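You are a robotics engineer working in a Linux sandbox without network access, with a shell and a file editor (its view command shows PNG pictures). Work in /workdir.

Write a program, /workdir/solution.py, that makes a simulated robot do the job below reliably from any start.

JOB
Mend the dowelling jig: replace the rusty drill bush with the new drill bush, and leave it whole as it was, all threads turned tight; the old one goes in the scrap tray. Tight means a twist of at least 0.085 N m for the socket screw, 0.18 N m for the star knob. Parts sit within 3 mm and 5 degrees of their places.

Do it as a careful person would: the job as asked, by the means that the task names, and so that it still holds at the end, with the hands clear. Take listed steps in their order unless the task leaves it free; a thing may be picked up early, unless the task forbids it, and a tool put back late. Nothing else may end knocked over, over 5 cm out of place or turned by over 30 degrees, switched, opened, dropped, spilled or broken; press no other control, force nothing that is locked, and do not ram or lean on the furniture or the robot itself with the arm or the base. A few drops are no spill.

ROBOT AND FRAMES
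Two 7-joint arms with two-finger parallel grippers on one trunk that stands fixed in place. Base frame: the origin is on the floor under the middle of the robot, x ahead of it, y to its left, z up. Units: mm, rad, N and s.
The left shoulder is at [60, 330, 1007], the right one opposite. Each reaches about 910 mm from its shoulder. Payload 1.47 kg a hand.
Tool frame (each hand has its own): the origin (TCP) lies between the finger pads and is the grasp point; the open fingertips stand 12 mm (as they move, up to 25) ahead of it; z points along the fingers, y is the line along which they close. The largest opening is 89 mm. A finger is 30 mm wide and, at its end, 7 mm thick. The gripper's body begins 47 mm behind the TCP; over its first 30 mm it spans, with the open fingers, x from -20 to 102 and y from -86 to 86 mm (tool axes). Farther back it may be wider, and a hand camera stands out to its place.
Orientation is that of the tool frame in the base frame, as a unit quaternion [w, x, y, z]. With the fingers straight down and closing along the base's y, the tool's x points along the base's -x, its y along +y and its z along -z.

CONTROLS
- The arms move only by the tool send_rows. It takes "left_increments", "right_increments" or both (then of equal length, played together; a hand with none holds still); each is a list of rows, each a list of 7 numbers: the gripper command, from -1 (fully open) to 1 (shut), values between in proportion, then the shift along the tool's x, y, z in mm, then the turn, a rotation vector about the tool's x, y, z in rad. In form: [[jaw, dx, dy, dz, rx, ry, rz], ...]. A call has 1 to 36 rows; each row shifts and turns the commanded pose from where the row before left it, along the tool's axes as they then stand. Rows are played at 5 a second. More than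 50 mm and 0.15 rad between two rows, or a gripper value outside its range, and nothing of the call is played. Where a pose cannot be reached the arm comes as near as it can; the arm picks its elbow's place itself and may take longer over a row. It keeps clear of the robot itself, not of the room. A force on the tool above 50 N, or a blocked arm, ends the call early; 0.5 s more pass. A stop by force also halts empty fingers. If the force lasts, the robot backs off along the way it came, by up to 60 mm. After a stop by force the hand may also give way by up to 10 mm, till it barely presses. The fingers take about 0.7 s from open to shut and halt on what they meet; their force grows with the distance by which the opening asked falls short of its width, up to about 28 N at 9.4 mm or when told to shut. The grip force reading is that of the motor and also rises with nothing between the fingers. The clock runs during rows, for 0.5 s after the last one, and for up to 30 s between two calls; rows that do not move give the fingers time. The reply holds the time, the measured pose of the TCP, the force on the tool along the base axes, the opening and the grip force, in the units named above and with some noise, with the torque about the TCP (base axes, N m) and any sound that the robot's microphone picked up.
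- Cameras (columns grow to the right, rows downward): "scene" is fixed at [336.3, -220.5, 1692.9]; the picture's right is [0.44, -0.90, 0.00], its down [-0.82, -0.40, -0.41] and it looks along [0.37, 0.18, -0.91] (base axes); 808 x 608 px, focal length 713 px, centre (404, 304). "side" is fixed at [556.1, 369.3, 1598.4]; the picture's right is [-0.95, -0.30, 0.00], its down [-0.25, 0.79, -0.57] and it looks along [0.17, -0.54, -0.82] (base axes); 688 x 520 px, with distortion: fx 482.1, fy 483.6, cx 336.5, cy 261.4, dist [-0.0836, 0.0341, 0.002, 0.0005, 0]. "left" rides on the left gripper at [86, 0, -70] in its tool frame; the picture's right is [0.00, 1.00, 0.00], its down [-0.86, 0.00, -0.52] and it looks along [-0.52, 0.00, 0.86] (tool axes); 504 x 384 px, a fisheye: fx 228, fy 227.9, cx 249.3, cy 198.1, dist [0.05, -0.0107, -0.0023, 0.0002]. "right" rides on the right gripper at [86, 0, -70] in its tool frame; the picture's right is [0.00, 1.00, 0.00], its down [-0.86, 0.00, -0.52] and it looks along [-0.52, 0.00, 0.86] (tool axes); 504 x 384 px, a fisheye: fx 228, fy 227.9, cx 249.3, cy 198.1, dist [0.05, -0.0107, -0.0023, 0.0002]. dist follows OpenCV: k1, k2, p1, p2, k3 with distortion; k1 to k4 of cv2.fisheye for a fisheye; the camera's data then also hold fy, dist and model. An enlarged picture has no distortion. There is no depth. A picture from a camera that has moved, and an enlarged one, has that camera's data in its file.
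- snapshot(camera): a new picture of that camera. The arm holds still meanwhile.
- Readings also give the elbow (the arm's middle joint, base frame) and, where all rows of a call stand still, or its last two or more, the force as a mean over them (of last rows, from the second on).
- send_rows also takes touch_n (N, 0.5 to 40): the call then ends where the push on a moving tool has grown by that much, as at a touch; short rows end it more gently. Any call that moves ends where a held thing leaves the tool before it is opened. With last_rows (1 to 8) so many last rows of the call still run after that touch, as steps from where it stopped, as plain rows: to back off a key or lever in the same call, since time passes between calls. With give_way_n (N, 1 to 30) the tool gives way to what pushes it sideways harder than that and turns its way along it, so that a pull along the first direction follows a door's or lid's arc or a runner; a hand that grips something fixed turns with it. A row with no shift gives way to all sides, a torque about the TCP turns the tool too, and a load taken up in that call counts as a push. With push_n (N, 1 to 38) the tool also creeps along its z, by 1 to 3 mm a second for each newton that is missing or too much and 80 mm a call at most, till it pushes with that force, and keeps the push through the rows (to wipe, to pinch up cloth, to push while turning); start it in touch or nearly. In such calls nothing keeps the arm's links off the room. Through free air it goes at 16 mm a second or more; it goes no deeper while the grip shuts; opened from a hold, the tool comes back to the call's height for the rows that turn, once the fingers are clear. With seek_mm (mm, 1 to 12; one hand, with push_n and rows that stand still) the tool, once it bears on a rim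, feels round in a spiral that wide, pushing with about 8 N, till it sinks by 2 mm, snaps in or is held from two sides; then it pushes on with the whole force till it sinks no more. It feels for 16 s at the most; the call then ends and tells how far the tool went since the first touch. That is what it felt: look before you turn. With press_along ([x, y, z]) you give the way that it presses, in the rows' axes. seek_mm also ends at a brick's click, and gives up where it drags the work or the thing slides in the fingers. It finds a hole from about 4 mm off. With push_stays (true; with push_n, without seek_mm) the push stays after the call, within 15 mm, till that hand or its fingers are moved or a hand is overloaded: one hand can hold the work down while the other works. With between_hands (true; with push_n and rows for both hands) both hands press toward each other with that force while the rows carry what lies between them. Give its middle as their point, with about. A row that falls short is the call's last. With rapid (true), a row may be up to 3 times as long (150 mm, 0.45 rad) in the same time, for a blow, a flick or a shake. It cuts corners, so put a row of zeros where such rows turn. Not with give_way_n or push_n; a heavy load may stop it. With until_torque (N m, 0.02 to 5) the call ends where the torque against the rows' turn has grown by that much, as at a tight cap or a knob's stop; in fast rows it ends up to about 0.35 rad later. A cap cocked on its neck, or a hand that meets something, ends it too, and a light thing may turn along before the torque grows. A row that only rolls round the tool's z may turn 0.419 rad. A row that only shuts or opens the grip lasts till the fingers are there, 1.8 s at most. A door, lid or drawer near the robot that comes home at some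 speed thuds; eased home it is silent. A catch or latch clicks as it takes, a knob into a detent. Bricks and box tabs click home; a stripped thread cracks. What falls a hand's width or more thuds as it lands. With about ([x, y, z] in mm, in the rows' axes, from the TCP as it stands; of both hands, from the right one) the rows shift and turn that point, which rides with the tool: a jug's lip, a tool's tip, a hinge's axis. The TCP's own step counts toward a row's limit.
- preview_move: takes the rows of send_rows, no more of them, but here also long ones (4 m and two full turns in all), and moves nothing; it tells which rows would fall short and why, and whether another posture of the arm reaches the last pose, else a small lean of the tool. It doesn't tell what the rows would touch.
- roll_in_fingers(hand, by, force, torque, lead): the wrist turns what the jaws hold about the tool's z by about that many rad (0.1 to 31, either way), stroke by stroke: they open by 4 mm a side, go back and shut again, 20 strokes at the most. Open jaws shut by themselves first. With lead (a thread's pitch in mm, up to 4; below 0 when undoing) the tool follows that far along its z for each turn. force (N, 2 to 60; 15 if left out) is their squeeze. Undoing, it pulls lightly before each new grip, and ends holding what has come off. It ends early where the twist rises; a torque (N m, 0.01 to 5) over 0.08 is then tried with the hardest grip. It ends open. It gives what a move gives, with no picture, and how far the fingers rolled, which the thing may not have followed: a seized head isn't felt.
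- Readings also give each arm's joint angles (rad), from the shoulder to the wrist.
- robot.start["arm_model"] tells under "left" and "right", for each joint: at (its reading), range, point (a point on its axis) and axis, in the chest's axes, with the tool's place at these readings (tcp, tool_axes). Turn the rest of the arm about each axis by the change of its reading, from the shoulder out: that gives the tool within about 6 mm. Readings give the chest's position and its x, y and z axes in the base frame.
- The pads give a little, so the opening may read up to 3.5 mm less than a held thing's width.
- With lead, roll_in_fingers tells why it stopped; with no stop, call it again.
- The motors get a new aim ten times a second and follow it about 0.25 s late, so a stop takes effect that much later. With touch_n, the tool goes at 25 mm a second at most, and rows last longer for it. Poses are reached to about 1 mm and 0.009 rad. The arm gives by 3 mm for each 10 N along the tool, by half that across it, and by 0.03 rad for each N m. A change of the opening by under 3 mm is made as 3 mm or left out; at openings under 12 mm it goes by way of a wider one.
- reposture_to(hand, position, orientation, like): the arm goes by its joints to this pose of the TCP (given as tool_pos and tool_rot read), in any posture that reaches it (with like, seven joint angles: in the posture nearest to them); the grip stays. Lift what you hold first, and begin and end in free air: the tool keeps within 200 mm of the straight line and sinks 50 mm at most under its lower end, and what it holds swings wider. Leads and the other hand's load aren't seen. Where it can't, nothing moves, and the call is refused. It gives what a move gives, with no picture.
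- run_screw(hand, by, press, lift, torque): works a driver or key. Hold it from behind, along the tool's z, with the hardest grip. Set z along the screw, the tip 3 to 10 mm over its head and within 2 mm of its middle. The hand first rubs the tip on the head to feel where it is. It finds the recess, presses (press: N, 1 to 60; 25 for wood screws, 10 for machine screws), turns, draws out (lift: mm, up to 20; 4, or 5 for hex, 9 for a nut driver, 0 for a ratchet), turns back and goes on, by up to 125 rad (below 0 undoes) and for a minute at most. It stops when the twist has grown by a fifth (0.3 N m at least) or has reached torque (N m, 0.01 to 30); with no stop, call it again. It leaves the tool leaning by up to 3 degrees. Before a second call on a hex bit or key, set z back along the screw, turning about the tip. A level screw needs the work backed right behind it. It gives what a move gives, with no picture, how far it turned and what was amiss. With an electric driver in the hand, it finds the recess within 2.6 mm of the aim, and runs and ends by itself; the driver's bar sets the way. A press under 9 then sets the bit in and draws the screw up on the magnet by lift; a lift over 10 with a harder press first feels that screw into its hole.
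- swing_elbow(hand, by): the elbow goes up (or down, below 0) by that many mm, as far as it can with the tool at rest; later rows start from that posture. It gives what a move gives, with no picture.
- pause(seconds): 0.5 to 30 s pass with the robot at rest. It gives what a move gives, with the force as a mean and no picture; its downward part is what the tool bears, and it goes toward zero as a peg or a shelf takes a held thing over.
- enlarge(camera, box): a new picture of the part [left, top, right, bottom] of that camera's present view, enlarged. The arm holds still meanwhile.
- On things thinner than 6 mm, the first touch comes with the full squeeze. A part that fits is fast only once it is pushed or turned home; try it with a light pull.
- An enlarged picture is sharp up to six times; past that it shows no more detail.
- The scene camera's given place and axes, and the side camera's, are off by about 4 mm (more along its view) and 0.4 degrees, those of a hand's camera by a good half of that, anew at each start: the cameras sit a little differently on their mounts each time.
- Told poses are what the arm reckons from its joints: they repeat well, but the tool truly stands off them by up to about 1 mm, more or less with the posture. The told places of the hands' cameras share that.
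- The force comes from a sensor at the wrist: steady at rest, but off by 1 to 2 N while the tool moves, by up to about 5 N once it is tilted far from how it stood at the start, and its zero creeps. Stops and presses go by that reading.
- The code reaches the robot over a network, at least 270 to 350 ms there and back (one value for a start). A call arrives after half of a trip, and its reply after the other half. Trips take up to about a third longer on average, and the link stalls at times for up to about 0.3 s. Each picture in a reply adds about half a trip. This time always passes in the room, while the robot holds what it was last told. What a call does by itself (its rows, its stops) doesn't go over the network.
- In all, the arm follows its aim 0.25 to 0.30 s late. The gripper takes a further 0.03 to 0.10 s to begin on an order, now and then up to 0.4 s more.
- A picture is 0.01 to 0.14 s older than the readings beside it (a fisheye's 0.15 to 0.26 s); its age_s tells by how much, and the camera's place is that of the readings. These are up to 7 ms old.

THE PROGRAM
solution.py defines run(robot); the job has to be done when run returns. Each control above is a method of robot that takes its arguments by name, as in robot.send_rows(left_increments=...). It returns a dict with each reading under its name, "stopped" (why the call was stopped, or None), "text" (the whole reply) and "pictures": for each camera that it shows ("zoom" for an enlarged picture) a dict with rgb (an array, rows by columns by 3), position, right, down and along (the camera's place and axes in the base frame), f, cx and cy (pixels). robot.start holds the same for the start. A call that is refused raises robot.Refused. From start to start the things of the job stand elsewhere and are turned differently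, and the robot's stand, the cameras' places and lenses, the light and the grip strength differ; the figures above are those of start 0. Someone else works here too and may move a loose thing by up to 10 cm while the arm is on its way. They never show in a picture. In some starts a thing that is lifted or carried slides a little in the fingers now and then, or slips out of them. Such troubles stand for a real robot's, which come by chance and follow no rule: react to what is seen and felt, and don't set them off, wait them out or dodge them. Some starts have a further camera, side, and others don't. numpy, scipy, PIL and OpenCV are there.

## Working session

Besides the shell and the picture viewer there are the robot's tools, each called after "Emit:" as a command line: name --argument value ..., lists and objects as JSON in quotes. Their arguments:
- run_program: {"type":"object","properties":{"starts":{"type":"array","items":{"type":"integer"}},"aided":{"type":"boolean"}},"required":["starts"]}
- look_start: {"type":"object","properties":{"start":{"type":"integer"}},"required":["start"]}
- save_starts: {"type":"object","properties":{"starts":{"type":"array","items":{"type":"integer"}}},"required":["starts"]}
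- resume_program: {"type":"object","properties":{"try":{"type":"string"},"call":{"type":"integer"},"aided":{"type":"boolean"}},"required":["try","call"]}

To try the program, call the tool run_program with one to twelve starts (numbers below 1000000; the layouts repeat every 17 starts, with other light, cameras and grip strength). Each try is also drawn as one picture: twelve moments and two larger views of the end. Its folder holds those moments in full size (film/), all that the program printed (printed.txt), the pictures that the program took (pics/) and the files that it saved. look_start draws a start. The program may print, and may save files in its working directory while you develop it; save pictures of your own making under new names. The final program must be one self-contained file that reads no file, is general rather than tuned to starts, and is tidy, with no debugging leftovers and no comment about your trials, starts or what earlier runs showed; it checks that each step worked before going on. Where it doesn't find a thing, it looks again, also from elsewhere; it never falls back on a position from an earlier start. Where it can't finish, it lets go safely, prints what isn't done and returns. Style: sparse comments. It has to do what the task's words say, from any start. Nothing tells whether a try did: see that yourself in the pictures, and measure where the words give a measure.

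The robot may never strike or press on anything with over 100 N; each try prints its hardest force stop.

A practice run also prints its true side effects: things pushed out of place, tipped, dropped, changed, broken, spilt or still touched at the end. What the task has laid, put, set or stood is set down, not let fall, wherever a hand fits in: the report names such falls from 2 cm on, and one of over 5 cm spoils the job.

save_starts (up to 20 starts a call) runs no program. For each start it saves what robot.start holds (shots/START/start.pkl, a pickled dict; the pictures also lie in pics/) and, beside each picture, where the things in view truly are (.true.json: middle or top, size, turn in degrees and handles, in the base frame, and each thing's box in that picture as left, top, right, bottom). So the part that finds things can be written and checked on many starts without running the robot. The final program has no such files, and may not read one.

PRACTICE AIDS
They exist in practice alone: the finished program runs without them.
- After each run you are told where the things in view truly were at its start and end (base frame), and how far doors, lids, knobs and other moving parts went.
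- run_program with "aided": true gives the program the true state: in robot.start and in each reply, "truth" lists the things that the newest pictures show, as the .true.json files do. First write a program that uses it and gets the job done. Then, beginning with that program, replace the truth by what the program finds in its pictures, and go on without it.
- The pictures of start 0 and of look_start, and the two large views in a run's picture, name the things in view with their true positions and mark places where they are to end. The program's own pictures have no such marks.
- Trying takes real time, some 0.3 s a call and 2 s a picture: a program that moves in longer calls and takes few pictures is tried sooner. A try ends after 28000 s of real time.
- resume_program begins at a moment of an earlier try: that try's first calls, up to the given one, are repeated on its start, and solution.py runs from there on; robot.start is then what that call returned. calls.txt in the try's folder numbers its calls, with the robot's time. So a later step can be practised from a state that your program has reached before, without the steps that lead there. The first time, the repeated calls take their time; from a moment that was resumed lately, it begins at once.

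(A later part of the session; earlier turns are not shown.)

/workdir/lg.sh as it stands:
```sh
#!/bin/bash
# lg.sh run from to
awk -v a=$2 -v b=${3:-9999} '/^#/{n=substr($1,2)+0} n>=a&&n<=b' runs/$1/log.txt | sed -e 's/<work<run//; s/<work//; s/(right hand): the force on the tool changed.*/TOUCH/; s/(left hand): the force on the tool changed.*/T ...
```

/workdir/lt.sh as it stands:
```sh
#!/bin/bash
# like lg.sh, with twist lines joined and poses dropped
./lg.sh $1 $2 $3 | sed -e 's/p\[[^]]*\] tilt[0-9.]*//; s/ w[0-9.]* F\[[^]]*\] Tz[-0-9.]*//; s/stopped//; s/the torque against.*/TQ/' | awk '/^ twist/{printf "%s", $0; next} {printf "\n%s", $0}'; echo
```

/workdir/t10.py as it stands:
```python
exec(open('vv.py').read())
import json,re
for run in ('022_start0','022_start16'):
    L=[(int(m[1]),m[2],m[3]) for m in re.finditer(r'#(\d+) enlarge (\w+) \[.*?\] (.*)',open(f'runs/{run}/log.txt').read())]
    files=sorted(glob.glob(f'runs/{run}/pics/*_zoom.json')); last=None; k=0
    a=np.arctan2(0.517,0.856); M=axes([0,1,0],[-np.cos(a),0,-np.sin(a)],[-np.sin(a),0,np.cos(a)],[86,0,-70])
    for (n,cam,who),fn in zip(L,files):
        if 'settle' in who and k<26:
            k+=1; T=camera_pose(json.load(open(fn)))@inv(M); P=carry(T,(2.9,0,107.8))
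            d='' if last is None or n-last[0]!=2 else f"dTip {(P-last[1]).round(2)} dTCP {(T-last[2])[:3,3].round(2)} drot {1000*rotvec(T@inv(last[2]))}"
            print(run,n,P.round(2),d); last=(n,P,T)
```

Emit:
run_program --starts '[0,9,3]' --aided true

```text
start 0: the program ran to its end; ended at 539 s after 261 calls; force stops 0; side effects: none; picture: runs/023_start0/film.png
truly, at the start (base frame, mm): dowelling jig body middle [637.0, -106.0, 782.0], turned -43.0 degrees; drill bush middle [607.0, -91.0, 779.0], turned -43.0 degrees; drill bush middle [662.0, 167.0, 769.0], turned -64.0 degrees; drill bush middle [654.0, -135.0, 779.0], turned -43.0 degrees; keeper plate middle [637.0, -106.0, 792.0], turned -43.0 degrees; stop bar middle [649.0, -93.0, 801.0], turned -43.0 degrees; socket screw middle [589.0, -74.0, 786.0], turned -43.0 degrees; socket screw middle [672.0, -152.0, 786.0], turned -43.0 degrees; star knob middle [649.0, -93.0, 820.0], turned -43.0 degrees; rusty drill bush middle [630.0, -113.0, 779.0], turned -43.0 degrees; scrap tray top [790.0, -350.0, 753.0], turned -90.0 degrees; tee handle hex key middle [633.0, -349.0, 810.0], turned -90.0 degrees; jig repair job board middle [705.0, -100.0, 767.0], turned -90.0 degrees
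truly, at the end (base frame, mm): dowelling jig body middle [640.0, -104.0, 782.0], turned -42.0 degrees; drill bush middle [610.0, -90.0, 779.0], turned -42.0 degrees; drill bush middle [662.0, 167.0, 769.0], turned -64.0 degrees; drill bush middle [657.0, -133.0, 779.0], turned -42.0 degrees; keeper plate middle [640.0, -104.0, 792.0], turned -42.0 degrees; stop bar middle [652.0, -91.0, 801.0], turned -42.0 degrees; socket screw middle [591.0, -73.0, 786.0], turned -61.0 degrees; socket screw middle [676.0, -149.0, 786.0], turned -66.0 degrees; star knob middle [651.0, -91.0, 820.0], turned -1.0 degrees; rusty drill bush middle [633.0, -111.0, 779.0], turned -42.0 degrees; scrap tray top [790.0, -350.0, 753.0], turned -90.0 degrees; tee handle hex key middle [636.0, -351.0, 810.0], turned -90.0 degrees; buffing cloth middle [728.0, -659.0, 759.0], its own corners [[616.0, -683.0, 741.0], [723.0, -680.0, 741.0], [851.0, -581.0, 741.0], [709.0, -714.0, 762.0]], 20% lying open; scrap tray middle [790.0, -350.0, 760.0], turned -90.0 degrees
#261 The jig is mended.

start 9: the program ran to its end; ended at 526 s after 244 calls; force stops 0; side effects: none; picture: runs/023_start9/film.png
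truly, at the start (base frame, mm): dowelling jig body middle [605.0, -185.0, 782.0], turned -95.0 degrees; drill bush middle [598.0, -152.0, 779.0], turned -95.0 degrees; drill bush middle [685.0, 147.0, 769.0], turned -123.0 degrees; drill bush middle [592.0, -216.0, 779.0], turned -95.0 degrees; keeper plate middle [605.0, -185.0, 792.0], turned -95.0 degrees; stop bar middle [622.0, -186.0, 801.0], turned -95.0 degrees; socket screw middle [600.0, -127.0, 786.0], turned -95.0 degrees; socket screw middle [589.0, -240.0, 786.0], turned -95.0 degrees; star knob middle [622.0, -186.0, 820.0], turned -95.0 degrees; rusty drill bush middle [595.0, -184.0, 779.0], turned -95.0 degrees; scrap tray top [790.0, -400.0, 753.0], turned -90.0 degrees; tee handle hex key middle [633.0, -399.0, 810.0], turned -90.0 degrees; jig repair job board middle [705.0, -150.0, 767.0], turned -90.0 degrees
truly, at the end (base frame, mm): dowelling jig body middle [607.0, -184.0, 782.0], turned -95.0 degrees; drill bush middle [600.0, -151.0, 779.0], turned -95.0 degrees; drill bush middle [685.0, 147.0, 769.0], turned -123.0 degrees; drill bush middle [594.0, -215.0, 779.0], turned -95.0 degrees; keeper plate middle [607.0, -184.0, 792.0], turned -95.0 degrees; stop bar middle [625.0, -185.0, 801.0], turned -95.0 degrees; socket screw middle [603.0, -126.0, 786.0], turned -111.0 degrees; socket screw middle [592.0, -240.0, 786.0], turned -117.0 degrees; star knob middle [624.0, -186.0, 820.0], turned -69.0 degrees; rusty drill bush middle [597.0, -183.0, 779.0], turned -95.0 degrees; scrap tray top [790.0, -400.0, 753.0], turned -90.0 degrees; tee handle hex key middle [634.0, -398.0, 810.0], turned -90.0 degrees; buffing cloth middle [728.0, -709.0, 759.0], its own corners [[616.0, -733.0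, 741.0], [723.0, -730.0, 741.0], [851.0, -631.0, 741.0], [709.0, -764.0, 762.0]], 20% lying open; scrap tray middle [790.0, -400.0, 760.0], turned -90.0 degrees
#244 The jig is mended.

start 3: the program ran to its end; ended at 514 s after 251 calls; force stops 0; side effects: none; picture: runs/023_start3/film.png
truly, at the start (base frame, mm): dowelling jig body middle [656.0, -158.0, 782.0], turned -147.0 degrees; drill bush middle [678.0, -132.0, 779.0], turned -147.0 degrees; drill bush middle [743.0, 171.0, 769.0], turned -42.0 degrees; drill bush middle [624.0, -167.0, 779.0], turned -147.0 degrees; keeper plate middle [656.0, -158.0, 792.0], turned -147.0 degrees; stop bar middle [665.0, -172.0, 801.0], turned -147.0 degrees; socket screw middle [699.0, -119.0, 786.0], turned -147.0 degrees; socket screw middle [603.0, -180.0, 786.0], turned -147.0 degrees; star knob middle [665.0, -172.0, 820.0], turned -147.0 degrees; rusty drill bush middle [651.0, -149.0, 779.0], turned -147.0 degrees; scrap tray top [790.0, -350.0, 753.0], turned -90.0 degrees; tee handle hex key middle [633.0, -349.0, 810.0], turned -90.0 degrees; jig repair job board middle [705.0, -100.0, 767.0], turned -90.0 degrees
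truly, at the end (base frame, mm): dowelling jig body middle [659.0, -163.0, 782.0], turned -143.0 degrees; drill bush middle [678.0, -136.0, 779.0], turned -143.0 degrees; drill bush middle [743.0, 171.0, 769.0], turned -42.0 degrees; drill bush middle [627.0, -174.0, 779.0], turned -143.0 degrees; keeper plate middle [659.0, -163.0, 792.0], turned -143.0 degrees; stop bar middle [669.0, -176.0, 801.0], turned -143.0 degrees; socket screw middle [698.0, -121.0, 786.0], turned -158.0 degrees; socket screw middle [607.0, -189.0, 786.0], turned -166.0 degrees; star knob middle [669.0, -177.0, 820.0], turned -135.0 degrees; rusty drill bush middle [653.0, -155.0, 779.0], turned -143.0 degrees; scrap tray top [790.0, -350.0, 753.0], turned -90.0 degrees; tee handle hex key middle [635.0, -350.0, 810.0], turned -90.0 degrees; buffing cloth middle [728.0, -659.0, 759.0], its own corners [[616.0, -683.0, 741.0], [723.0, -680.0, 741.0], [851.0, -581.0, 741.0], [709.0, -714.0, 762.0]], 20% lying open; scrap tray middle [790.0, -350.0, 760.0], turned -90.0 degrees
#251 The jig is mended.
```

```bash
cd /workdir; W=230 ./lt.sh 023_start3 26 125 | grep -v "^#[0-9]* enlarge"
```

```text
#26 92s r travel<go<aim<socket x32 {'touch_n': 8}  r -1.93 
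 match[10] jig 0.96 moved 0.4 c[ 657.1 -158. 782.5] yaw -147.3 tilt 0.0 | err [ 1.1 -0. 0.5] ty -147.0 tilt 0
 inspect[11] hex key 0.87 off [ 2.28 0.68 107.24] moved [ 2.22 0.73 -0.03] turn [-0.4 1.2 0. ] c[ 715.3 -137.7 874.6] yaw -53.1 tilt 1.3 | err [0.3 0.3 0.6] ty 127.0 tilt 2 tip 0.99
#29 95s r travel<aim<socket<tighten x1 {'touch_n': 8}  r -1.90 
 settled [0.24 0.45 0. ] 
#30 96s r feel<aim<socket<tighten x4 {'touch_n': 4.0}  r -1.90 
 refine[12] socket screw True 0.97 moved [-0.31 0.06 0. ] c[ 699.3 -118.8 786. ] yaw -147.3 tilt 0.0 | err [0.3 0.2 0. ] ty -147.0 tilt 0
#32 98s r settle<hover<socket<tighten x2  r -1.89  twist 0.000 load [ 0. -0.2 -0.2] depth -3.03 miss [0. 3.55]
 settled [ 0.03 0.28 -0.34] steady
#34 100s r touch<socket<tighten x9 {'touch_n': 2}  r -1.89 row 5 TOUCH twist -0.000 load [0.2 0.2 1.1] depth -0.13 miss [-0.27 4.18]
#35 102s r socket<tighten x2  r -1.89 
 inspect[13] hex key 0.86 off [ 2.12 0.62 107.38] moved [-0.16 -0.06 0. ] turn [ 0. -0.1 -0. ] c[ 702.7 -116.6 858.7] yaw -53.1 tilt 0.0 | err [0.7 0.4 0.7] ty 127.0 tilt 1 tip 0.98
#37 104s r settle<hover<enter<socket x2  r -1.89  twist -0.000 load [0.1 0. 0. ] depth -2.50 miss [0.24 0.64]
#39 105s r settle<hover<enter<socket x2  r -1.89  twist -0.010 load [ 0.3 -0.1 0. ] depth -2.40 miss [ 0.41 -0.73]
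#41 107s r settle<hover<enter<socket x2  r -1.89  twist -0.000 load [ 0.2 0.1 -0.1] depth -2.50 miss [ 0.06 -0.61]
#43 109s r settle<hover<enter<socket x2  r -1.89  twist -0.000 load [0.3 0.5 0.5] depth -3.00 miss [-0.65 -0.02]
 settled [-0.34 0.46 -0.5 ] 
#44 112s r touch<enter<socket<tighten x10 {'touch_n': 2}  r -1.89 row 10 TOUCH twist -0.010 load [ 0.2 -0.5 0.4] depth 3.40 miss [-0.35 0.13]
#45 113s r press<enter<socket<tighten x5 {'push_n': 6}  r -1.89  twist 0.001 load [-1.4 -1. 5.1] depth 3.40 miss [-0.57 -0.02]
#46 115s r roll<tighten<tighten x3  r -1.70  twist 0.011 load [-2.1 -1.7 6.3] depth 3.40 miss [-0.4 0.16]
#47 116s r roll<tighten<tighten x3  r -1.53  twist 0.091 load [-1. -0.7 6.2] depth 3.40 miss [-0.52 0.42]
#48 117s r roll<tighten<tighten x1  r -1.46  twist 0.082 load [-2.1 -1. 6.3] depth 3.40 miss [-0.59 0.42]
#49 118s r roll<tighten<tighten x1  r -1.39  twist 0.111 load [-1.4 -0.6 6.2] depth 3.40 miss [-0.5 0.36]
#50 119s r roll<tighten<tighten x1  r -1.36  twist 0.132 load [-2. -1.1 6.6] depth 3.50 miss [-0.6 0.3]
#51 121s r press<leave<tighten x5 {'push_n': 1}  r -1.36  twist 0.110 load [-0.3 -0.4 2.2] depth 3.40 miss [-0.45 0.36]
#52 122s r roll<relax<leave<tighten x1  r -1.39  twist 0.010 load [ 0.1 -0.5 0.4] depth 3.40 miss [-0.68 0.74]
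#53 123s r roll<leave<tighten x2  r -1.50  twist 0.000 load [ 0. -0.5 0.6] depth 3.40 miss [-0.64 0.53]
#54 124s r leave<tighten x1  r -1.50  twist -0.000 load [ 0.2 -0.5 0.1] depth 3.40 miss [-0.54 0.55]
#55 127s r leave<tighten x8 {'touch_n': 3}  r -1.50  twist 0.000 load [-0.2 -0.5 -0.6] depth -2.50 miss [-0.64 0.32]
>>> tighten the second screw
#56 134s r travel<go<aim<socket x10 {'touch_n': 8}  r -1.93 
 match[14] jig 0.96 moved 0.4 c[ 656.7 -157.8 782.5] yaw -147.3 tilt 0.0 | err [0.7 0.2 0.5] ty -147.0 tilt 0
 inspect[15] hex key 0.78 off [ 2.14 0.17 107.38] moved [ 0.02 -0.45 0. ] turn [ 0.3 0. -0. ] c[ 617.5 -201.4 875. ] yaw -56.0 tilt 0.4 | err [0.5 0.6 0. ] ty 124.0 tilt 1 tip 0.91
#59 138s r travel<aim<socket<tighten x1 {'touch_n': 8}  r -1.91 
 settled [ 0.32 -0.1 0. ] 
#60 139s r feel<aim<socket<tighten x4 {'touch_n': 4.0}  r -1.90 
 refine[16] socket screw True 0.97 moved [0.09 0.06 0. ] c[ 603.4 -180.1 786. ] yaw -147.3 tilt 0.0 | err [ 0.4 -0.1 0. ] ty -147.0 tilt 0
#62 141s r settle<hover<socket<tighten x2  r -1.88  twist -0.000 load [ 0.4 0.2 -0.1] depth -2.20 miss [0.27 3.7 ]
#64 143s r settle<hover<socket<tighten x2  r -1.88  twist -0.010 load [ 0.1 0.4 -0.1] depth -2.70 miss [-0.74 4.11]
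#66 144s r settle<hover<socket<tighten x2  r -1.88  twist -0.000 load [ 0.2 0. -0.2] depth -2.10 miss [-0.04 5.05]
#68 146s r settle<hover<socket<tighten x2  r -1.88  twist -0.000 load [0.2 0.2 0. ] depth -2.70 miss [0.18 3.64]
 settled [ 0.59 0.12 -0.21] 
#69 148s r touch<socket<tighten x9 {'touch_n': 2}  r -1.88 row 5 TOUCH twist -0.000 load [ 0.3 -0.1 0.5] depth -0.10 miss [0.12 3.81]
#70 149s r socket<tighten x2  r -1.88 
 inspect[17] hex key 0.86 off [ 2.14 0.1 107.48] moved [-0. -0.07 0. ] turn [ 0. -0. -0.] c[ 606.4 -178.2 858.2] yaw -56.0 tilt 0.1 | err [ 0.4 -0.2 0.2] ty 124.0 tilt 1 tip 0.95
#72 151s r settle<hover<enter<socket x2  r -1.89  twist -0.000 load [0.1 0.1 0.1] depth -2.40 miss [ 0.23 -0.26]
#74 153s r settle<hover<enter<socket x2  r -1.89  twist -0.000 load [0.1 0.2 0.2] depth -2.90 miss [0.13 0.05]
#76 154s r settle<hover<enter<socket x2  r -1.89  twist -0.000 load [-0.1 0.3 0.1] depth -2.00 miss [-1.04 0.93]
#78 156s r settle<hover<enter<socket x2  r -1.89  twist 0.000 load [-0.2 0. 0.3] depth -2.90 miss [ 0.25 -0.48]
 settled [ 0.57 0.01 -0.4 ] 
#79 159s r touch<enter<socket<tighten x9 {'touch_n': 2}  r -1.89 row 9 TOUCH twist -0.000 load [ 0.5 -0.4 0.5] depth 3.90 miss [ 0.24 -0.22]
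#80 161s r press<enter<socket<tighten x5 {'push_n': 6}  r -1.88  twist -0.009 load [-1.2 -0.7 5.5] depth 4.00 miss [ 0. -0.02]
#81 162s r roll<tighten<tighten x3  r -1.68  twist 0.072 load [-1.4 -0.7 6.2] depth 4.00 miss [-0.19 -0.22]
#82 163s r roll<tighten<tighten x2  r -1.59  twist 0.090 load [-0.1 -0.6 5.9] depth 3.80 miss [-0.59 0.18]
#83 164s r roll<tighten<tighten x1  r -1.53  twist 0.090 load [-0.4 -0.4 5.2] depth 3.80 miss [-0.3 0.25]
#84 165s r roll<tighten<tighten x1  r -1.48  twist 0.061 load [-1. 0.2 6.2] depth 3.80 miss [-0.46 0.2 ]
#85 167s r roll<tighten<tighten x2  r -1.37  twist 0.120 load [-0.3 -0.6 5.3] depth 3.80 miss [-0.49 0.06]
#86 168s r roll<tighten<tighten x1  r -1.34  twist 0.091 load [-0.7 0. 6.1] depth 3.79 miss [-0.58 0.19]
#87 169s r roll<tighten<tighten x1  r -1.28  twist 0.130 load [-0.1 -0.5 6.1] depth 3.80 miss [-0.52 0.41]
#88 170s r press<leave<tighten x5 {'push_n': 1}  r -1.28  twist 0.049 load [1.2 0.1 3. ] depth 3.80 miss [-0.42 0.31]
#89 171s r roll<relax<leave<tighten x1  r -1.31  twist 0.009 load [ 1.8 -0.6 0.9] depth 4.00 miss [-0.22 -0.02]
#90 173s r roll<leave<tighten x2  r -1.43  twist -0.011 load [ 1.4 -0.1 0.6] depth 4.00 miss [-0.21 -0.16]
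#91 174s r leave<tighten x1  r -1.43  twist -0.001 load [ 1. -0.5 0.3] depth 4.00 miss [-0.27 -0.1 ]
#92 176s r leave<tighten x9 {'touch_n': 3}  r -1.43  twist -0.010 load [ 0.2 0.1 -0.3] depth -1.60 miss [-0.07 -0.5 ]
>>> put the key back
#93 185s r travel<go<aim<insert x27 {'touch_n': 8}  r 1.57 
 match[18] key block 1.00 moved 1.0 c[ 635.1 -350.5 771.5] yaw 0.1 tilt 0.0
 inspect[19] hex key 0.87 off [ 2.09 0.05 107.48] moved [-0.05 -0.04 0. ] turn [ 0. -0. -0.] c[ 635.3 -325.5 865.7] yaw 89.9 tilt 0.3 | err [ 0.3 -0.5 -0.3] ty -90.0 tilt 1 tip 0.99
#96 188s r travel<aim<insert<seat x1 {'touch_n': 8}  r 1.52 
 settled [-0.41 -0.34 -0.01] 
#97 189s r feel<aim<insert<seat x2 {'touch_n': 4.0}  r 1.52 
#99 191s r settle<insert<seat<return_key x2  r 1.52 
#101 193s r settle<insert<seat<return_key x2  r 1.52 
#103 194s r settle<insert<seat<return_key x2  r 1.52 
#105 196s r settle<insert<seat<return_key x2  r 1.52 
 settled [-0.11 -1.02 -0.7 ] 
#106 201s r insert<seat<return_key x19 {'touch_n': 8}  r 1.52 
#107 202s r release<let_go<seat<return_key x1  r 1.52 
#108 204s r move<withdraw<let_go<seat x3  r 1.52 
#109 205s r travel<go<check_seated<return_key x3  r 1.53 
 match[20] hex key 1.00 moved 1.1 c[ 635.4 -350.6 809.3] yaw 90.0 tilt 0.7 | err [ 0.4 0.4 -0.7] ty -90.0 tilt 0
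>>> take the knob off
 plan star knob right w28 at [ 666. -172. 842.] slope 0 roll 1.78 -> [ 666. -172. 842.] slope 0 roll 1.78 0.1s
#111 208s r travel<go<approach<thread x5  r 1.78 
 match[21] jig 0.96 moved 0.4 c[ 657.1 -158. 782.5] yaw -147.2 tilt 0.0 | err [ 1.1 -0. 0.5] ty -147.0 tilt 0
 refine[22] star knob True 0.90 moved [-0.3 -0.15 0. ] c[ 666. -172.5 820. ] yaw -147.1 tilt 0.0 | err [ 1. -0.5 0. ] ty -147.0 tilt 0
#114 211s r move<approach<thread<undo x2  r 1.78 
 settled [ 0.08 -0.47 0. ] 
#115 213s r feel<approach<thread<undo x5 {'touch_n': 4.0}  r 1.77 
#116 214s r regrip<undo<remove_knob x4  r 1.77  twist 0.000 load [ 0.1 0. -0. ]
#117 215s r regrip<undo<remove_knob x1  r 1.77  twist 0.000 load [-0.2 -0. -0.1]
#118 216s r shut<regrip<undo<remove_knob x1  r 1.77  twist -0.000 load [-1.5 -0.3 0.7]
#119 220s r roll<stroke<undo<remove_knob x12  r -2.80  twist 0.010 load [ 1.5 -1.1 0.1]
#120 224s r regrip<undo<remove_knob x17  r 2.44  twist 0.000 load [-0.4 0. 0.2]
#121 226s r shut<regrip<undo<remove_knob x1  r 2.44  twist -0.010 load [ 1. -0.3 -0. ]
#122 229s r roll<stroke<undo<remove_knob x14  r -2.80  twist -0.020 load [ 2.8 -2.2 -1.7]
#123 234s r regrip<undo<remove_knob x17  r 2.43  twist -0.010 load [ 0.3 -0.2 -0.4]
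#124 235s r shut<regrip<undo<remove_knob x1  r 2.43  twist -0.000 load [ 0.6 -0.3 0.1]
#125 239s r roll<stroke<undo<remove_knob x14  r -2.80  twist 0.039 load [-0.1 -1. -1.6]
```

```bash
cd /workdir && n=$(grep -A1 ">>> fit the stop bar" runs/023_start3/log.txt | tail -1 | grep -o '^#[0-9]*' | tr -d '#'); echo $n; W=200 ./lg.sh 023_start3 172 260 | grep -v "^#[0-9]* enlarge" | awk '/^ twist/{printf "%s", $0; next} {printf "\n%s", $0}' | sed 's/tilt0\.[0-9] //'
```

```text
 match[27] jig 0.92 moved 0.3 c[ 657.9 -162.9 782.5] yaw -141.9 tilt 0.0 | err [0.9 0.1 0.5] ty -142.0 tilt 0
 inspect[28] stop bar 0.99 off [-0.06 0.08 32.3 ] moved [-0.38 0.08 -0.1 ] turn [-0.8 0.1 -0. ] c[ 648.2 -192.5 839.3] yaw -142.4 tilt 0.9 | err [ 0.2 -0.5 0.3] ty -142.0 tilt 0 
#174 354s r travel<aim<insert<seat x1 {'touch_n': 8} p[ 668.5 -176.1 856.2] tilt1.1 r -0.43 w18.0 F[ 0. 0.1 -0.4] Tz-0.01 
 settled [ 0.3 -0.6 -0. ] 
#175 356s r feel<aim<insert<seat x2 {'touch_n': 4.0} p[ 668.8 -177.1 851.1] tilt1.1 r -0.42 w18.0 F[-0.2 0. -0.4] Tz-0.01 
#177 357s r settle<insert<seat<install x2 p[ 668.5 -175.8 851.1] tilt1.1 r -0.42 w18.0 F[-0.3 -0.2 -0.3] Tz-0.01 
#179 359s r settle<insert<seat<install x2 p[ 669.3 -176.2 851.8] tilt1.1 r -0.42 w18.0 F[-0.2 0.1 -0.5] Tz-0.01 
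 settled [-0.08 -0.01 0.02] steady
#181 363s r insert<seat<install x12 {'touch_n': 8} p[ 668.8 -176.2 825.1] r -0.43 w18.0 F[-2.3 -0.6 3.8] Tz0.01 
#182 364s r release<let_go<seat<install x1 p[ 668.7 -176.3 825.1] r -0.43 w26.8 F[-0.4 -0. -0.1] Tz-0.01 
#183 366s r move<withdraw<let_go<seat x2 p[ 668.8 -176.4 843.9] r -0.43 w26.8 F[-0.2 0.1 -0.5] Tz-0.01 
#184 368s r travel<go<check_seated<install x6 p[ 621.4 -213.7 889.3] r -0.42 w88.8 F[-0.3 -0.2 -0.4] Tz-0.01 
 match[29] jig 0.94 moved 0.3 c[ 658.2 -163.1 782.5] yaw -141.9 tilt 0.0 | err [ 1.2 -0.1 0.5] ty -142.0 tilt 0
 refine[30] stop bar True 0.99 moved [0.25 0.3 0. ] c[ 669. -176.2 801. ] yaw -141.8 tilt 0.0 | err [ 1. -0.2 0. ] ty -142.0 tilt 0
>>> fit and tighten the knob
 plan star knob right w28 at [589. -50. 782.] slope 0 roll -2.04 -> [ 669. -177. 842.] slope 0 roll -2.51 0.1s
 plan star knob right w28 at [589. -50. 782.] slope 0 roll -2.04 -> [ 669. -177. 842.] slope 0 roll -2.51 0.1s
#187 373s r travel<go<approach<take x15 p[589.3 -50.8 867.8] r -2.04 w59.6 F[-0.3 -0.2 -0.5] Tz-0.02 
 match[31] star knob 0.96 moved 2.2 c[590.8 -49.1 760. ] yaw 24.6 tilt 0.0 | err [0.8 0.9 0. ] ty -95.0 tilt 0
#189 376s r move<approach<take<bring x4 p[590.9 -48.8 800.6] r -2.04 w38.8 F[-0.2 0.1 -0.2] Tz-0.01 
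 settled [-0.12 -0.32 -0.6 ] 
#190 378s r feel<approach<take<bring x5 {'touch_n': 4.0} p[590.2 -49.5 781.5] r -2.04 w38.8 F[-0.5 -0.1 -0.4] Tz-0.01 
#191 379s r shut<take<bring<start_knob x1 p[590.1 -49.7 781.4] r -2.04 w28.0 F[-0.5 -0. -0.4] Tz-0.02 
#192 388s r travel<go<aim<insert x9 {'touch_n': 8} p[ 691.6 -185.8 864.4] r -2.53 w28.0 F[-0.5 0.1 -0.6] Tz-0.01 
 match[32] jig 0.92 moved 0.3 c[ 658.2 -163.5 782.5] yaw -141.8 tilt 0.0 | err [ 1.2 -0.5 0.5] ty -142.0 tilt 0
 inspect[33] star knob 0.85 off [-0.14 -0.47 32.09] moved [ 0.37 -0.42 -0.31] turn [1.5 1.4 0.2] c[ 691.7 -186. 843.5] yaw 37.7 tilt 2.0 | err [ 0.7 -0. 0.5] ty -82.0 tilt 1 
#195 392s r travel<aim<insert<start_knob x1 {'touch_n': 8} p[ 667.7 -177.2 856. ] tilt1.7 r -2.52 w28.0 F[-0.3 0.1 -0.5] Tz-0.01 
 settled [0.2 0.37 0. ] 
#196 394s r feel<aim<insert<start_knob x2 {'touch_n': 4.0} p[ 668.3 -176.7 850.8] tilt2.2 r -2.53 w28.0 F[-0.4 0.2 -0.9] Tz-0.01 
#198 395s r settle<insert<start_knob<fit_knob x2 p[ 667.7 -176.4 851.2] tilt1.7 r -2.51 w28.0 F[-0.5 0. -0.5] Tz-0.01 
#200 397s r settle<insert<start_knob<fit_knob x2 p[ 667.8 -176.5 851. ] tilt1.6 r -2.51 w28.0 F[-0.6 0.1 -0.6] Tz-0.01 
 settled [ 0.16 -0.15 -0.18] steady
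#202 399s r insert<start_knob<fit_knob x3 {'touch_n': 4} p[ 667.8 -177.6 847. ] tilt1.4 r -2.52 w28.0 F[-0.4 0.1 -0.2] Tz-0.02 row 3 TOUCH
#203 404s r roll<stroke<start_knob<fit_knob x14 {'push_n': 3, 'until_torque': 0.1} p[ 667.5 -178.7 845.9] tilt1.6 r 2.80 w27.6 F[-3.8 -1.5 3. ] Tz0.02  twist 0.050 load [-3.3 -1.5 3.4]
#204 406s r press<start_knob<fit_knob x5 {'push_n': 1} p[ 667.5 -178.6 845.9] tilt1.7 r 2.80 w27.6 F[-3. -1.5 1.3] Tz-0.03 
#205 408s r is_free<start_knob<fit_knob x4 p[ 667.6 -176.9 845.8] tilt1.7 r 2.80 w27.6 F[-0.6 -0.8 -8.4] Tz-0.01  twist 0.014 load [-0.1 -0.7 -8. ]
#206 409s r is_free<start_knob<fit_knob x1 p[ 668.8 -177.1 845.7] tilt1.7 r 2.80 w27.6 F[-1.4 0.1 -4.2] Tz0.01  twist 0.036 load [-0.9 0.1 -3.8]
#207 413s r regrip<fit_knob x17 p[ 668.5 -176.8 843.4] tilt1.7 r -2.44 w38.8 F[-0.6 -0.2 -0.6] Tz-0.01  twist 0.010 load [-0.1 -0.2 -0.1]
#208 414s r regrip<fit_knob x1 p[ 667.9 -177.8 843.6] tilt1.7 r -2.44 w38.8 F[-0.6 0.1 -0.6] Tz-0.01  twist 0.000 load [ 0. 0.3 -0. ]
#209 416s r shut<regrip<fit_knob x1 p[ 668.9 -176.5 843.6] tilt1.9 r -2.44 w28.0 F[ 0.9 1.3 -0. ] Tz-0.01  twist 0.000 load [1.5 1.5 0.5]
#210 422s r roll<stroke<fit_knob x14 {'until_torque': 0.08} p[ 668.2 -177.3 842.3] tilt1.5 r 2.80 w27.6 F[-2.9 1.1 3.2] Tz0.02  twist 0.033 load [-2.3 1.3 3.8]
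#211 426s r regrip<fit_knob x17 p[ 668. -177.8 841.7] tilt1.8 r -2.44 w38.4 F[-0.8 0.1 -0.4] Tz-0.01  twist 0.000 load [-0.1 0.3 0.2]
#212 427s r regrip<fit_knob x1 p[ 668. -177.6 842.6] tilt1.8 r -2.44 w38.4 F[-0.5 0. -0.6] Tz-0.01  twist -0.000 load [ 0.2 -0.1 -0.2]
#213 429s r shut<regrip<fit_knob x1 p[ 668.4 -177.1 842.9] tilt2.0 r -2.43 w28.0 F[ 0.3 0.8 -0.6] Tz0.01  twist 0.019 load [ 1.1 0.7 -0.2]
#214 433s r roll<stroke<fit_knob x14 {'until_torque': 0.08} p[ 668.3 -176.5 841.7] tilt1.6 r 2.80 w27.6 F[-0.3 1.6 2.5] Tz-0.01  twist 0.007 load [0.4 1.5 2.9]
#215 438s r regrip<fit_knob x17 p[ 668.4 -177.8 842.2] tilt1.6 r -2.44 w38.4 F[-0.6 0.2 -0.4] Tz-0.02  twist -0.009 load [ 0.1 0.1 -0. ]
#216 439s r shut<regrip<fit_knob x1 p[ 668.6 -177.4 842.4] tilt1.7 r -2.44 w27.6 F[-0.1 0.7 -0.6] Tz-0.01  twist 0.010 load [ 0.6 0.5 -0.2]
#217 444s r roll<stroke<fit_knob x14 {'until_torque': 0.08} p[ 668.8 -177.2 841.4] tilt1.8 r 2.80 w27.6 F[ 1.6 0.1 -0.8] Tz-0.03  twist 0.001 load [ 2.2 -0.1 -0.4]
#218 449s r regrip<fit_knob x17 p[ 668.2 -177.8 842.8] tilt1.8 r -2.44 w38.4 F[-0.6 0. -0.6] Tz-0.02  twist -0.001 load [ 0. -0.2 -0.3]
#219 450s r shut<regrip<fit_knob x1 p[ 668.2 -177.8 842.9] tilt1.8 r -2.44 w28.0 F[-0.6 -0.1 -0.8] Tz-0.01  twist 0.010 load [-0. -0.1 -0.2]
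#220 456s r roll<stroke<fit_knob x14 {'until_torque': 0.08} p[ 667.8 -177.7 841.6] tilt1.7 r 2.81 w27.6 F[-2.8 -1.3 1.1] Tz0.01  twist 0.038 load [-2.2 -1.3 1.8]
#221 460s r regrip<fit_knob x17 p[ 667.9 -177.2 842.7] tilt1.8 r -2.43 w38.8 F[-0.6 -0.2 -0.4] Tz-0.02  twist 0.000 load [ 0. -0.2 0.3]
#222 461s r shut<regrip<fit_knob x1 p[ 667.9 -177.5 842.8] tilt1.8 r -2.43 w28.0 F[-0.8 -0.4 -0.5] Tz-0.01  twist 0.009 load [-0.2 -0.3 -0.1]
#223 467s r roll<stroke<fit_knob x14 {'until_torque': 0.08} p[ 668.1 -178.2 841.2] tilt1.3 r 2.80 w27.6 F[-3.2 -2. 0.6] Tz0.01  twist 0.037 load [-2.6 -1.8 1. ]
#224 471s r regrip<fit_knob x17 p[ 668.6 -176.9 842.6] tilt1.7 r -2.44 w38.8 F[-0.8 -0.2 -0.8] Tz-0.01  twist 0.010 load [-0.2 -0.1 -0.4]
#225 472s r shut<regrip<fit_knob x1 p[ 668.6 -177.4 842.7] tilt1.6 r -2.44 w28.0 F[-0.9 -0.8 -0.4] Tz-0.01  twist 0.000 load [-0.1 -0.6 0.4]
#226 477s r roll<stroke<fit_knob x14 {'until_torque': 0.08} p[ 668.2 -177.3 841.6] tilt1.8 r 2.80 w27.6 F[-0.9 0.1 -0.3] Tz-0.03  twist -0.013 load [-0.1 0.3 0.5]
#227 482s r regrip<fit_knob x17 p[ 668.3 -177.3 842.7] tilt1.7 r -2.44 w38.8 F[-0.8 -0.2 -0.6] Tz-0.01  twist -0.000 load [ 0. -0. 0.2]
#228 483s r shut<regrip<fit_knob x1 p[ 668.3 -177.3 842.6] tilt1.7 r -2.44 w28.0 F[-0.9 -0.2 -0.6] Tz-0.02  twist -0.009 load [-0.1 -0. 0. ]
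#229 485s r roll<stroke<fit_knob x14 {'until_torque': 0.08} p[ 668.2 -177.2 842.5] tilt1.6 r -1.43 w27.6 F[ 1.1 0.3 -0.8] Tz-0.01 row 5 (right hand): the torque grew by the amount asked; the commanded twist -0.003 load [ 1.9 0.5 -0.2]
#230 486s r press<fit_knob x5 {'push_n': 14} p[ 668.4 -177.2 842.4] tilt1.5 r -1.43 w27.6 F[-6.9 -2.5 12. ] Tz0.01 
#231 488s r roll<tighten<fit_knob x4 p[ 668.3 -177.1 842.4] tilt1.6 r -1.19 w27.6 F[-9.5 -3. 15.1] Tz0.07  twist 0.077 load [-8.7 -2.8 15.7]
#232 490s r roll<tighten<fit_knob x4 p[ 668.4 -177. 842.2] tilt1.6 r -0.94 w27.6 F[-9.3 -3. 14.8] Tz0.12  twist 0.128 load [-8.5 -2.8 15.4]
#233 491s r roll<tighten<fit_knob x3 p[ 668.4 -177.2 842.4] tilt1.5 r -0.76 w27.6 F[-9.6 -3.1 15.2] Tz0.19  twist 0.196 load [-8.8 -2.9 15.8]
#234 492s r roll<tighten<fit_knob x2 p[ 668.4 -177.2 842.4] tilt1.5 r -0.68 w27.6 F[-9.9 -2.5 14.6] Tz0.19  twist 0.202 load [-9.1 -2.3 15.2]
#235 493s r roll<tighten<fit_knob x1 p[ 668.5 -177.2 842.3] tilt1.5 r -0.61 w27.6 F[-9.7 -3. 14.4] Tz0.2  twist 0.213 load [-8.9 -2.8 15. ]
#236 494s r roll<tighten<fit_knob x1 p[ 668.5 -177.1 842.3] tilt1.5 r -0.55 w27.6 F[-9.3 -2.8 14.6] Tz0.27  twist 0.278 load [-8.5 -2.6 15.2]
#237 496s r roll<relax<fit_knob x1 p[ 668.6 -177.1 842.3] tilt1.5 r -0.57 w27.6 F[-8.9 -2.3 14.2] Tz-0.22  twist -0.213 load [-8.1 -2.1 14.8]
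#238 496s r roll<relax<fit_knob x1 p[ 668.6 -177.1 842.3] tilt1.5 r -0.55 w27.6 F[-9.1 -3. 14.2] Tz0.22  twist 0.227 load [-8.3 -2.8 14.8]
#239 498s r roll<relax<fit_knob x1 p[ 668.6 -177.2 842.3] tilt1.6 r -0.57 w27.6 F[-9.4 -2.7 14.3] Tz-0.18  twist -0.173 load [-8.6 -2.5 14.9]
#240 499s r roll<relax<fit_knob x1 p[ 668.6 -177.2 842.3] tilt1.6 r -0.55 w27.6 F[-9.4 -3.1 14.4] Tz0.23  twist 0.237 load [-8.6 -2.9 15. ]
#241 500s r roll<relax<fit_knob x1 p[ 668.7 -177.2 842.3] tilt1.8 r -0.56 w27.6 F[-9.3 -2.6 14.1] Tz-0.25  twist -0.244 load [-8.5 -2.4 14.7]
#242 501s r roll<relax<fit_knob x1 p[ 668.7 -177.2 842.3] tilt1.8 r -0.55 w27.6 F[-9. -3. 14.5] Tz0.21  twist 0.216 load [-8.2 -2.8 15.1]
#243 502s r roll<relax<fit_knob x1 p[ 668.8 -177.2 842.3] tilt1.7 r -0.57 w27.6 F[-9.6 -2.8 14.7] Tz-0.16  twist -0.154 load [-8.8 -2.6 15.3]
#244 503s r roll<relax<fit_knob x1 p[ 668.8 -177.2 842.3] tilt1.8 r -0.55 w27.6 F[-9.6 -3.1 14.3] Tz0.22  twist 0.228 load [-8.8 -2.9 14.9]
#245 504s r press<fit_knob x5 {'push_n': 1} p[ 668.8 -177.2 842.3] tilt1.8 r -0.55 w27.6 F[-1.2 0.3 3.3] Tz0.09 
#246 506s r release<fit_knob x1 p[ 668.1 -177.2 841.5] tilt1.4 r -0.54 w38.8 F[-0.1 0.3 -0.4] Tz-0.02 
#247 507s r move<withdraw<fit_knob x2 p[ 666.9 -177.8 868.5] tilt1.5 r -0.54 w38.8 F[-0.7 -0.2 -1. ] Tz-0.01 
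#248 509s r travel<go<check_seated<fit_knob x5 p[ 627.2 -220.2 888.8] r -0.55 w88.4 F[-0.4 -0.4 -0.5] Tz-0.02 
 match[34] jig 0.93 moved 1.4 c[ 659.5 -162.9 782.5] yaw -143.0 tilt 0.0 | err [0.5 0.1 0.5] ty -143.0 tilt 0
 refine[35] star knob True 0.83 moved [-0.01 -0.02 0. ] c[ 669.7 -176.5 820. ] yaw 44.8 tilt 0.0 | err [0.7 0.5 0. ] ty -135.0 tilt 0
>>> slide the jig back
>>> take the hands away
#251 514s r travel<park<leave x13 p[ 579.1 -539.8 980.1] r 0.01 w88.4 F[-0.8 0.4 -0.9] Tz0.0 
>>> The jig is mended.
sag -1.2000000000000455 cpu 44.795102194
```

```bash
cd /workdir && sed -i "s/('022_start0','022_start16')/('023_start0','023_start3')/; s/k<26/k<24/" t10.py && python3 t10.py; grep -h "settled.*" runs/023_start*/log.txt | awk '{printf "%s | ", $0}' | sed 's/ *settled//g; s/  */ /g'
```

```text
023_start0 34 [590.17 -70.05 801.45] 
023_start0 36 [589.23 -70.81 802.36] dTip [-0.93 -0.76  0.91] dTCP [-0.93 -0.74  0.91] drot [-0.18  0.03 -0.45]
023_start0 38 [590.13 -70.48 800.85] dTip [ 0.9   0.34 -1.51] dTCP [ 0.9   0.32 -1.51] drot [0.17 0.04 0.1 ]
023_start0 43 [587.66 -72.89 801.93] 
023_start0 45 [586.88 -73.61 801.64] dTip [-0.78 -0.72 -0.29] dTCP [-0.84 -0.76 -0.29] drot [ 0.37 -0.6   0.24]
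023_start0 47 [587.73 -73.16 800.94] dTip [ 0.84  0.45 -0.7 ] dTCP [ 0.88  0.48 -0.7 ] drot [-0.29  0.32 -0.03]
023_start0 70 [ 674.48 -148.48  801.32] 
023_start0 72 [ 674.44 -148.7   801.62] dTip [-0.04 -0.22  0.3 ] dTCP [-0.03 -0.22  0.3 ] drot [ 0.01  0.09 -0.36]
023_start0 74 [ 673.95 -148.19  801.21] dTip [-0.49  0.51 -0.4 ] dTCP [-0.49  0.51 -0.4 ] drot [ 0.06 -0.06  0.02]
023_start0 79 [ 670.52 -151.05  801.52] 
023_start0 81 [ 670.77 -150.16  801.21] dTip [ 0.25  0.89 -0.31] dTCP [ 0.28  0.9  -0.31] drot [-0.01  0.23 -0.08]
023_start0 83 [ 670.74 -150.73  801.72] dTip [-0.03 -0.58  0.51] dTCP [-0.08 -0.6   0.51] drot [ 0.18 -0.45 -0.18]
023_start0 107 [ 632.82 -350.35  796.7 ] 
023_start0 109 [ 633.81 -349.76  796.59] dTip [ 0.99  0.59 -0.1 ] dTCP [ 0.98  0.6  -0.1 ] drot [-0.05 -0.06  0.26]
023_start0 185 [652.3  -93.12 744.67] 
023_start0 187 [651.4  -93.6  745.18] dTip [-0.91 -0.48  0.51] dTCP [-0.89 -0.47  0.51] drot [-0.06  0.2  -0.49]
023_start0 204 [648.59 -92.76 742.24] 
023_start0 206 [649.8  -92.13 743.44] dTip [1.21 0.64 1.2 ] dTCP [1.2  0.62 1.2 ] drot [ 0.18 -0.05  0.04]
023_start0 208 [648.82 -92.9  743.95] dTip [-0.97 -0.78  0.51] dTCP [-0.99 -0.8   0.51] drot [ 0.18 -0.16 -0.11]
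023_start0 210 [648.97 -92.59 742.87] dTip [ 0.15  0.31 -1.08] dTCP [ 0.12  0.31 -1.08] drot [-0.02 -0.26  0.14]
023_start3 33 [ 703.05 -116.8   802.83] 
023_start3 38 [ 700.22 -118.66  802.58] 
023_start3 40 [ 699.02 -118.69  802.45] dTip [-1.2  -0.03 -0.13] dTCP [-1.18 -0.06 -0.13] drot [0.26 0.17 0.42]
023_start3 42 [ 699.31 -118.79  802.64] dTip [ 0.29 -0.1   0.19] dTCP [ 0.3  -0.1   0.19] drot [0.   0.09 0.07]
023_start3 63 [ 606.89 -177.33  802.34] 
023_start3 65 [ 607.84 -177.71  802.86] dTip [ 0.95 -0.38  0.52] dTCP [ 0.97 -0.34  0.52] drot [-0.39  0.15 -0.32]
023_start3 67 [ 608.66 -177.18  802.45] dTip [ 0.82  0.54 -0.41] dTCP [ 0.8   0.51 -0.41] drot [ 0.26 -0.21 -0.21]
023_start3 73 [ 604.15 -179.5   802.66] 
023_start3 75 [ 603.95 -179.6   803.16] dTip [-0.21 -0.09  0.5 ] dTCP [-0.2  -0.1   0.49] drot [0.03 0.05 0.03]
023_start3 77 [ 605.23 -179.97  802.27] dTip [ 1.28 -0.38 -0.89] dTCP [ 1.24 -0.38 -0.89] drot [ 0.07 -0.37  0.25]
023_start3 98 [ 635.84 -350.51  797.72] 
023_start3 100 [ 637.   -350.98  798.14] dTip [ 1.17 -0.48  0.41] dTCP [ 1.16 -0.49  0.41] drot [ 0.14 -0.06 -0.66]
023_start3 102 [ 635.85 -350.36  798.45] dTip [-1.15  0.62  0.31] dTCP [-1.13  0.61  0.31] drot [0.14 0.23 0.13]
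023_start3 104 [ 636.66 -351.46  797.95] dTip [ 0.81 -1.1  -0.5 ] dTCP [ 0.79 -1.1  -0.5 ] drot [ 0.   -0.21  0.32]
023_start3 176 [ 670.27 -174.7   744.76] 
023_start3 178 [ 669.9  -173.47  745.04] dTip [-0.36  1.24  0.27] dTCP [-0.38  1.21  0.27] drot [ 0.27 -0.18  0.17]
023_start3 180 [ 670.31 -173.89  745.04] dTip [ 0.4  -0.42  0.01] dTCP [ 0.4  -0.41  0.01] drot [-0.11  0.    0.02]
023_start3 197 [ 670.28 -173.03  744.46] 
023_start3 199 [ 668.91 -173.35  745.05] dTip [-1.36 -0.31  0.59] dTCP [-0.53  0.3   0.61] drot [ -5.66   8.1  -12.44]
023_start3 201 [ 669.   -173.64  745.04] dTip [ 0.08 -0.29 -0.01] dTCP [ 0.09 -0.3  -0.01] drot [ 0.06  0.09 -0.04]
 [-0.53 -0.66 -0.17] | [-0.31 -0.02 0.51] | [-0.2 0.06 0.7 ] steady | [0.78 0.5 0.7 ] | [-0.39 0.01 0. ] | [ 0.17 -0.07 0.17] steady | [-0.04 0.04 -0.32] steady | [-0.15 0.06 -0. ] | [-0.24 -0.03 0.37] steady | [ 0.63 -0.06 0.2 ] | [ 0.49 -0.45 -0.3 ] | [-0.37 -0.82 0.7 ] | [ 0.24 0.2 -0.01] | [ 0.17 0.05 -0.39] steady | [0.19 0.16 0.1 ] | [0.26 0.28 0. ] | [ 0.1 -0.03 0.35] steady | [0.79 0.32 0.34] | [0.24 0.45 0. ] | [ 0.03 0.28 -0.34] steady | [-0.34 0.46 -0.5 ] | [ 0.32 -0.1 0. ] | [ 0.59 0.12 -0.21] | [ 0.57 0.01 -0.4 ] | [-0.41 -0.34 -0.01] | [-0.11 -1.02 -0.7 ] | [ 0.08 -0.47 0. ] | [-0.14 -0.07 -0.4 ] | [ 0.2 -0.06 -0.1 ] | [ 0.3 -0.6 -0. ] | [-0.08 -0.01 0.02] steady | [-0.12 -0.32 -0.6 ] | [0.2 0.37 0. ] | [ 0.16 -0.15 -0.18] steady | [-0.38 -0.06 -0.07] | [0.56 0.12 0.4 ] | [0.13 0.44 0.94] | [-0.04 -0.15 0.18] steady | [ 0.37 0.2 -0. ] | [ 0.1 0.06 -0.44] steady | [ 0.18 -0.14 -0.04] steady | [-0.32 -0.42 -0. ] | [-0.18 -0.05 -0.13] steady | [-0.44 -0.28 0.2 ] | [-0.4 0.56 -0.5 ] | [-0.1 0.12 -0.1 ] | [-0.12 -0.27 0. ] | [ 0.12 0.17 -0.22] steady | [0.36 0.17 0.1 ] | [-0.07 0.11 -0. ] | [-0.57 0.11 -0.92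] | 
```

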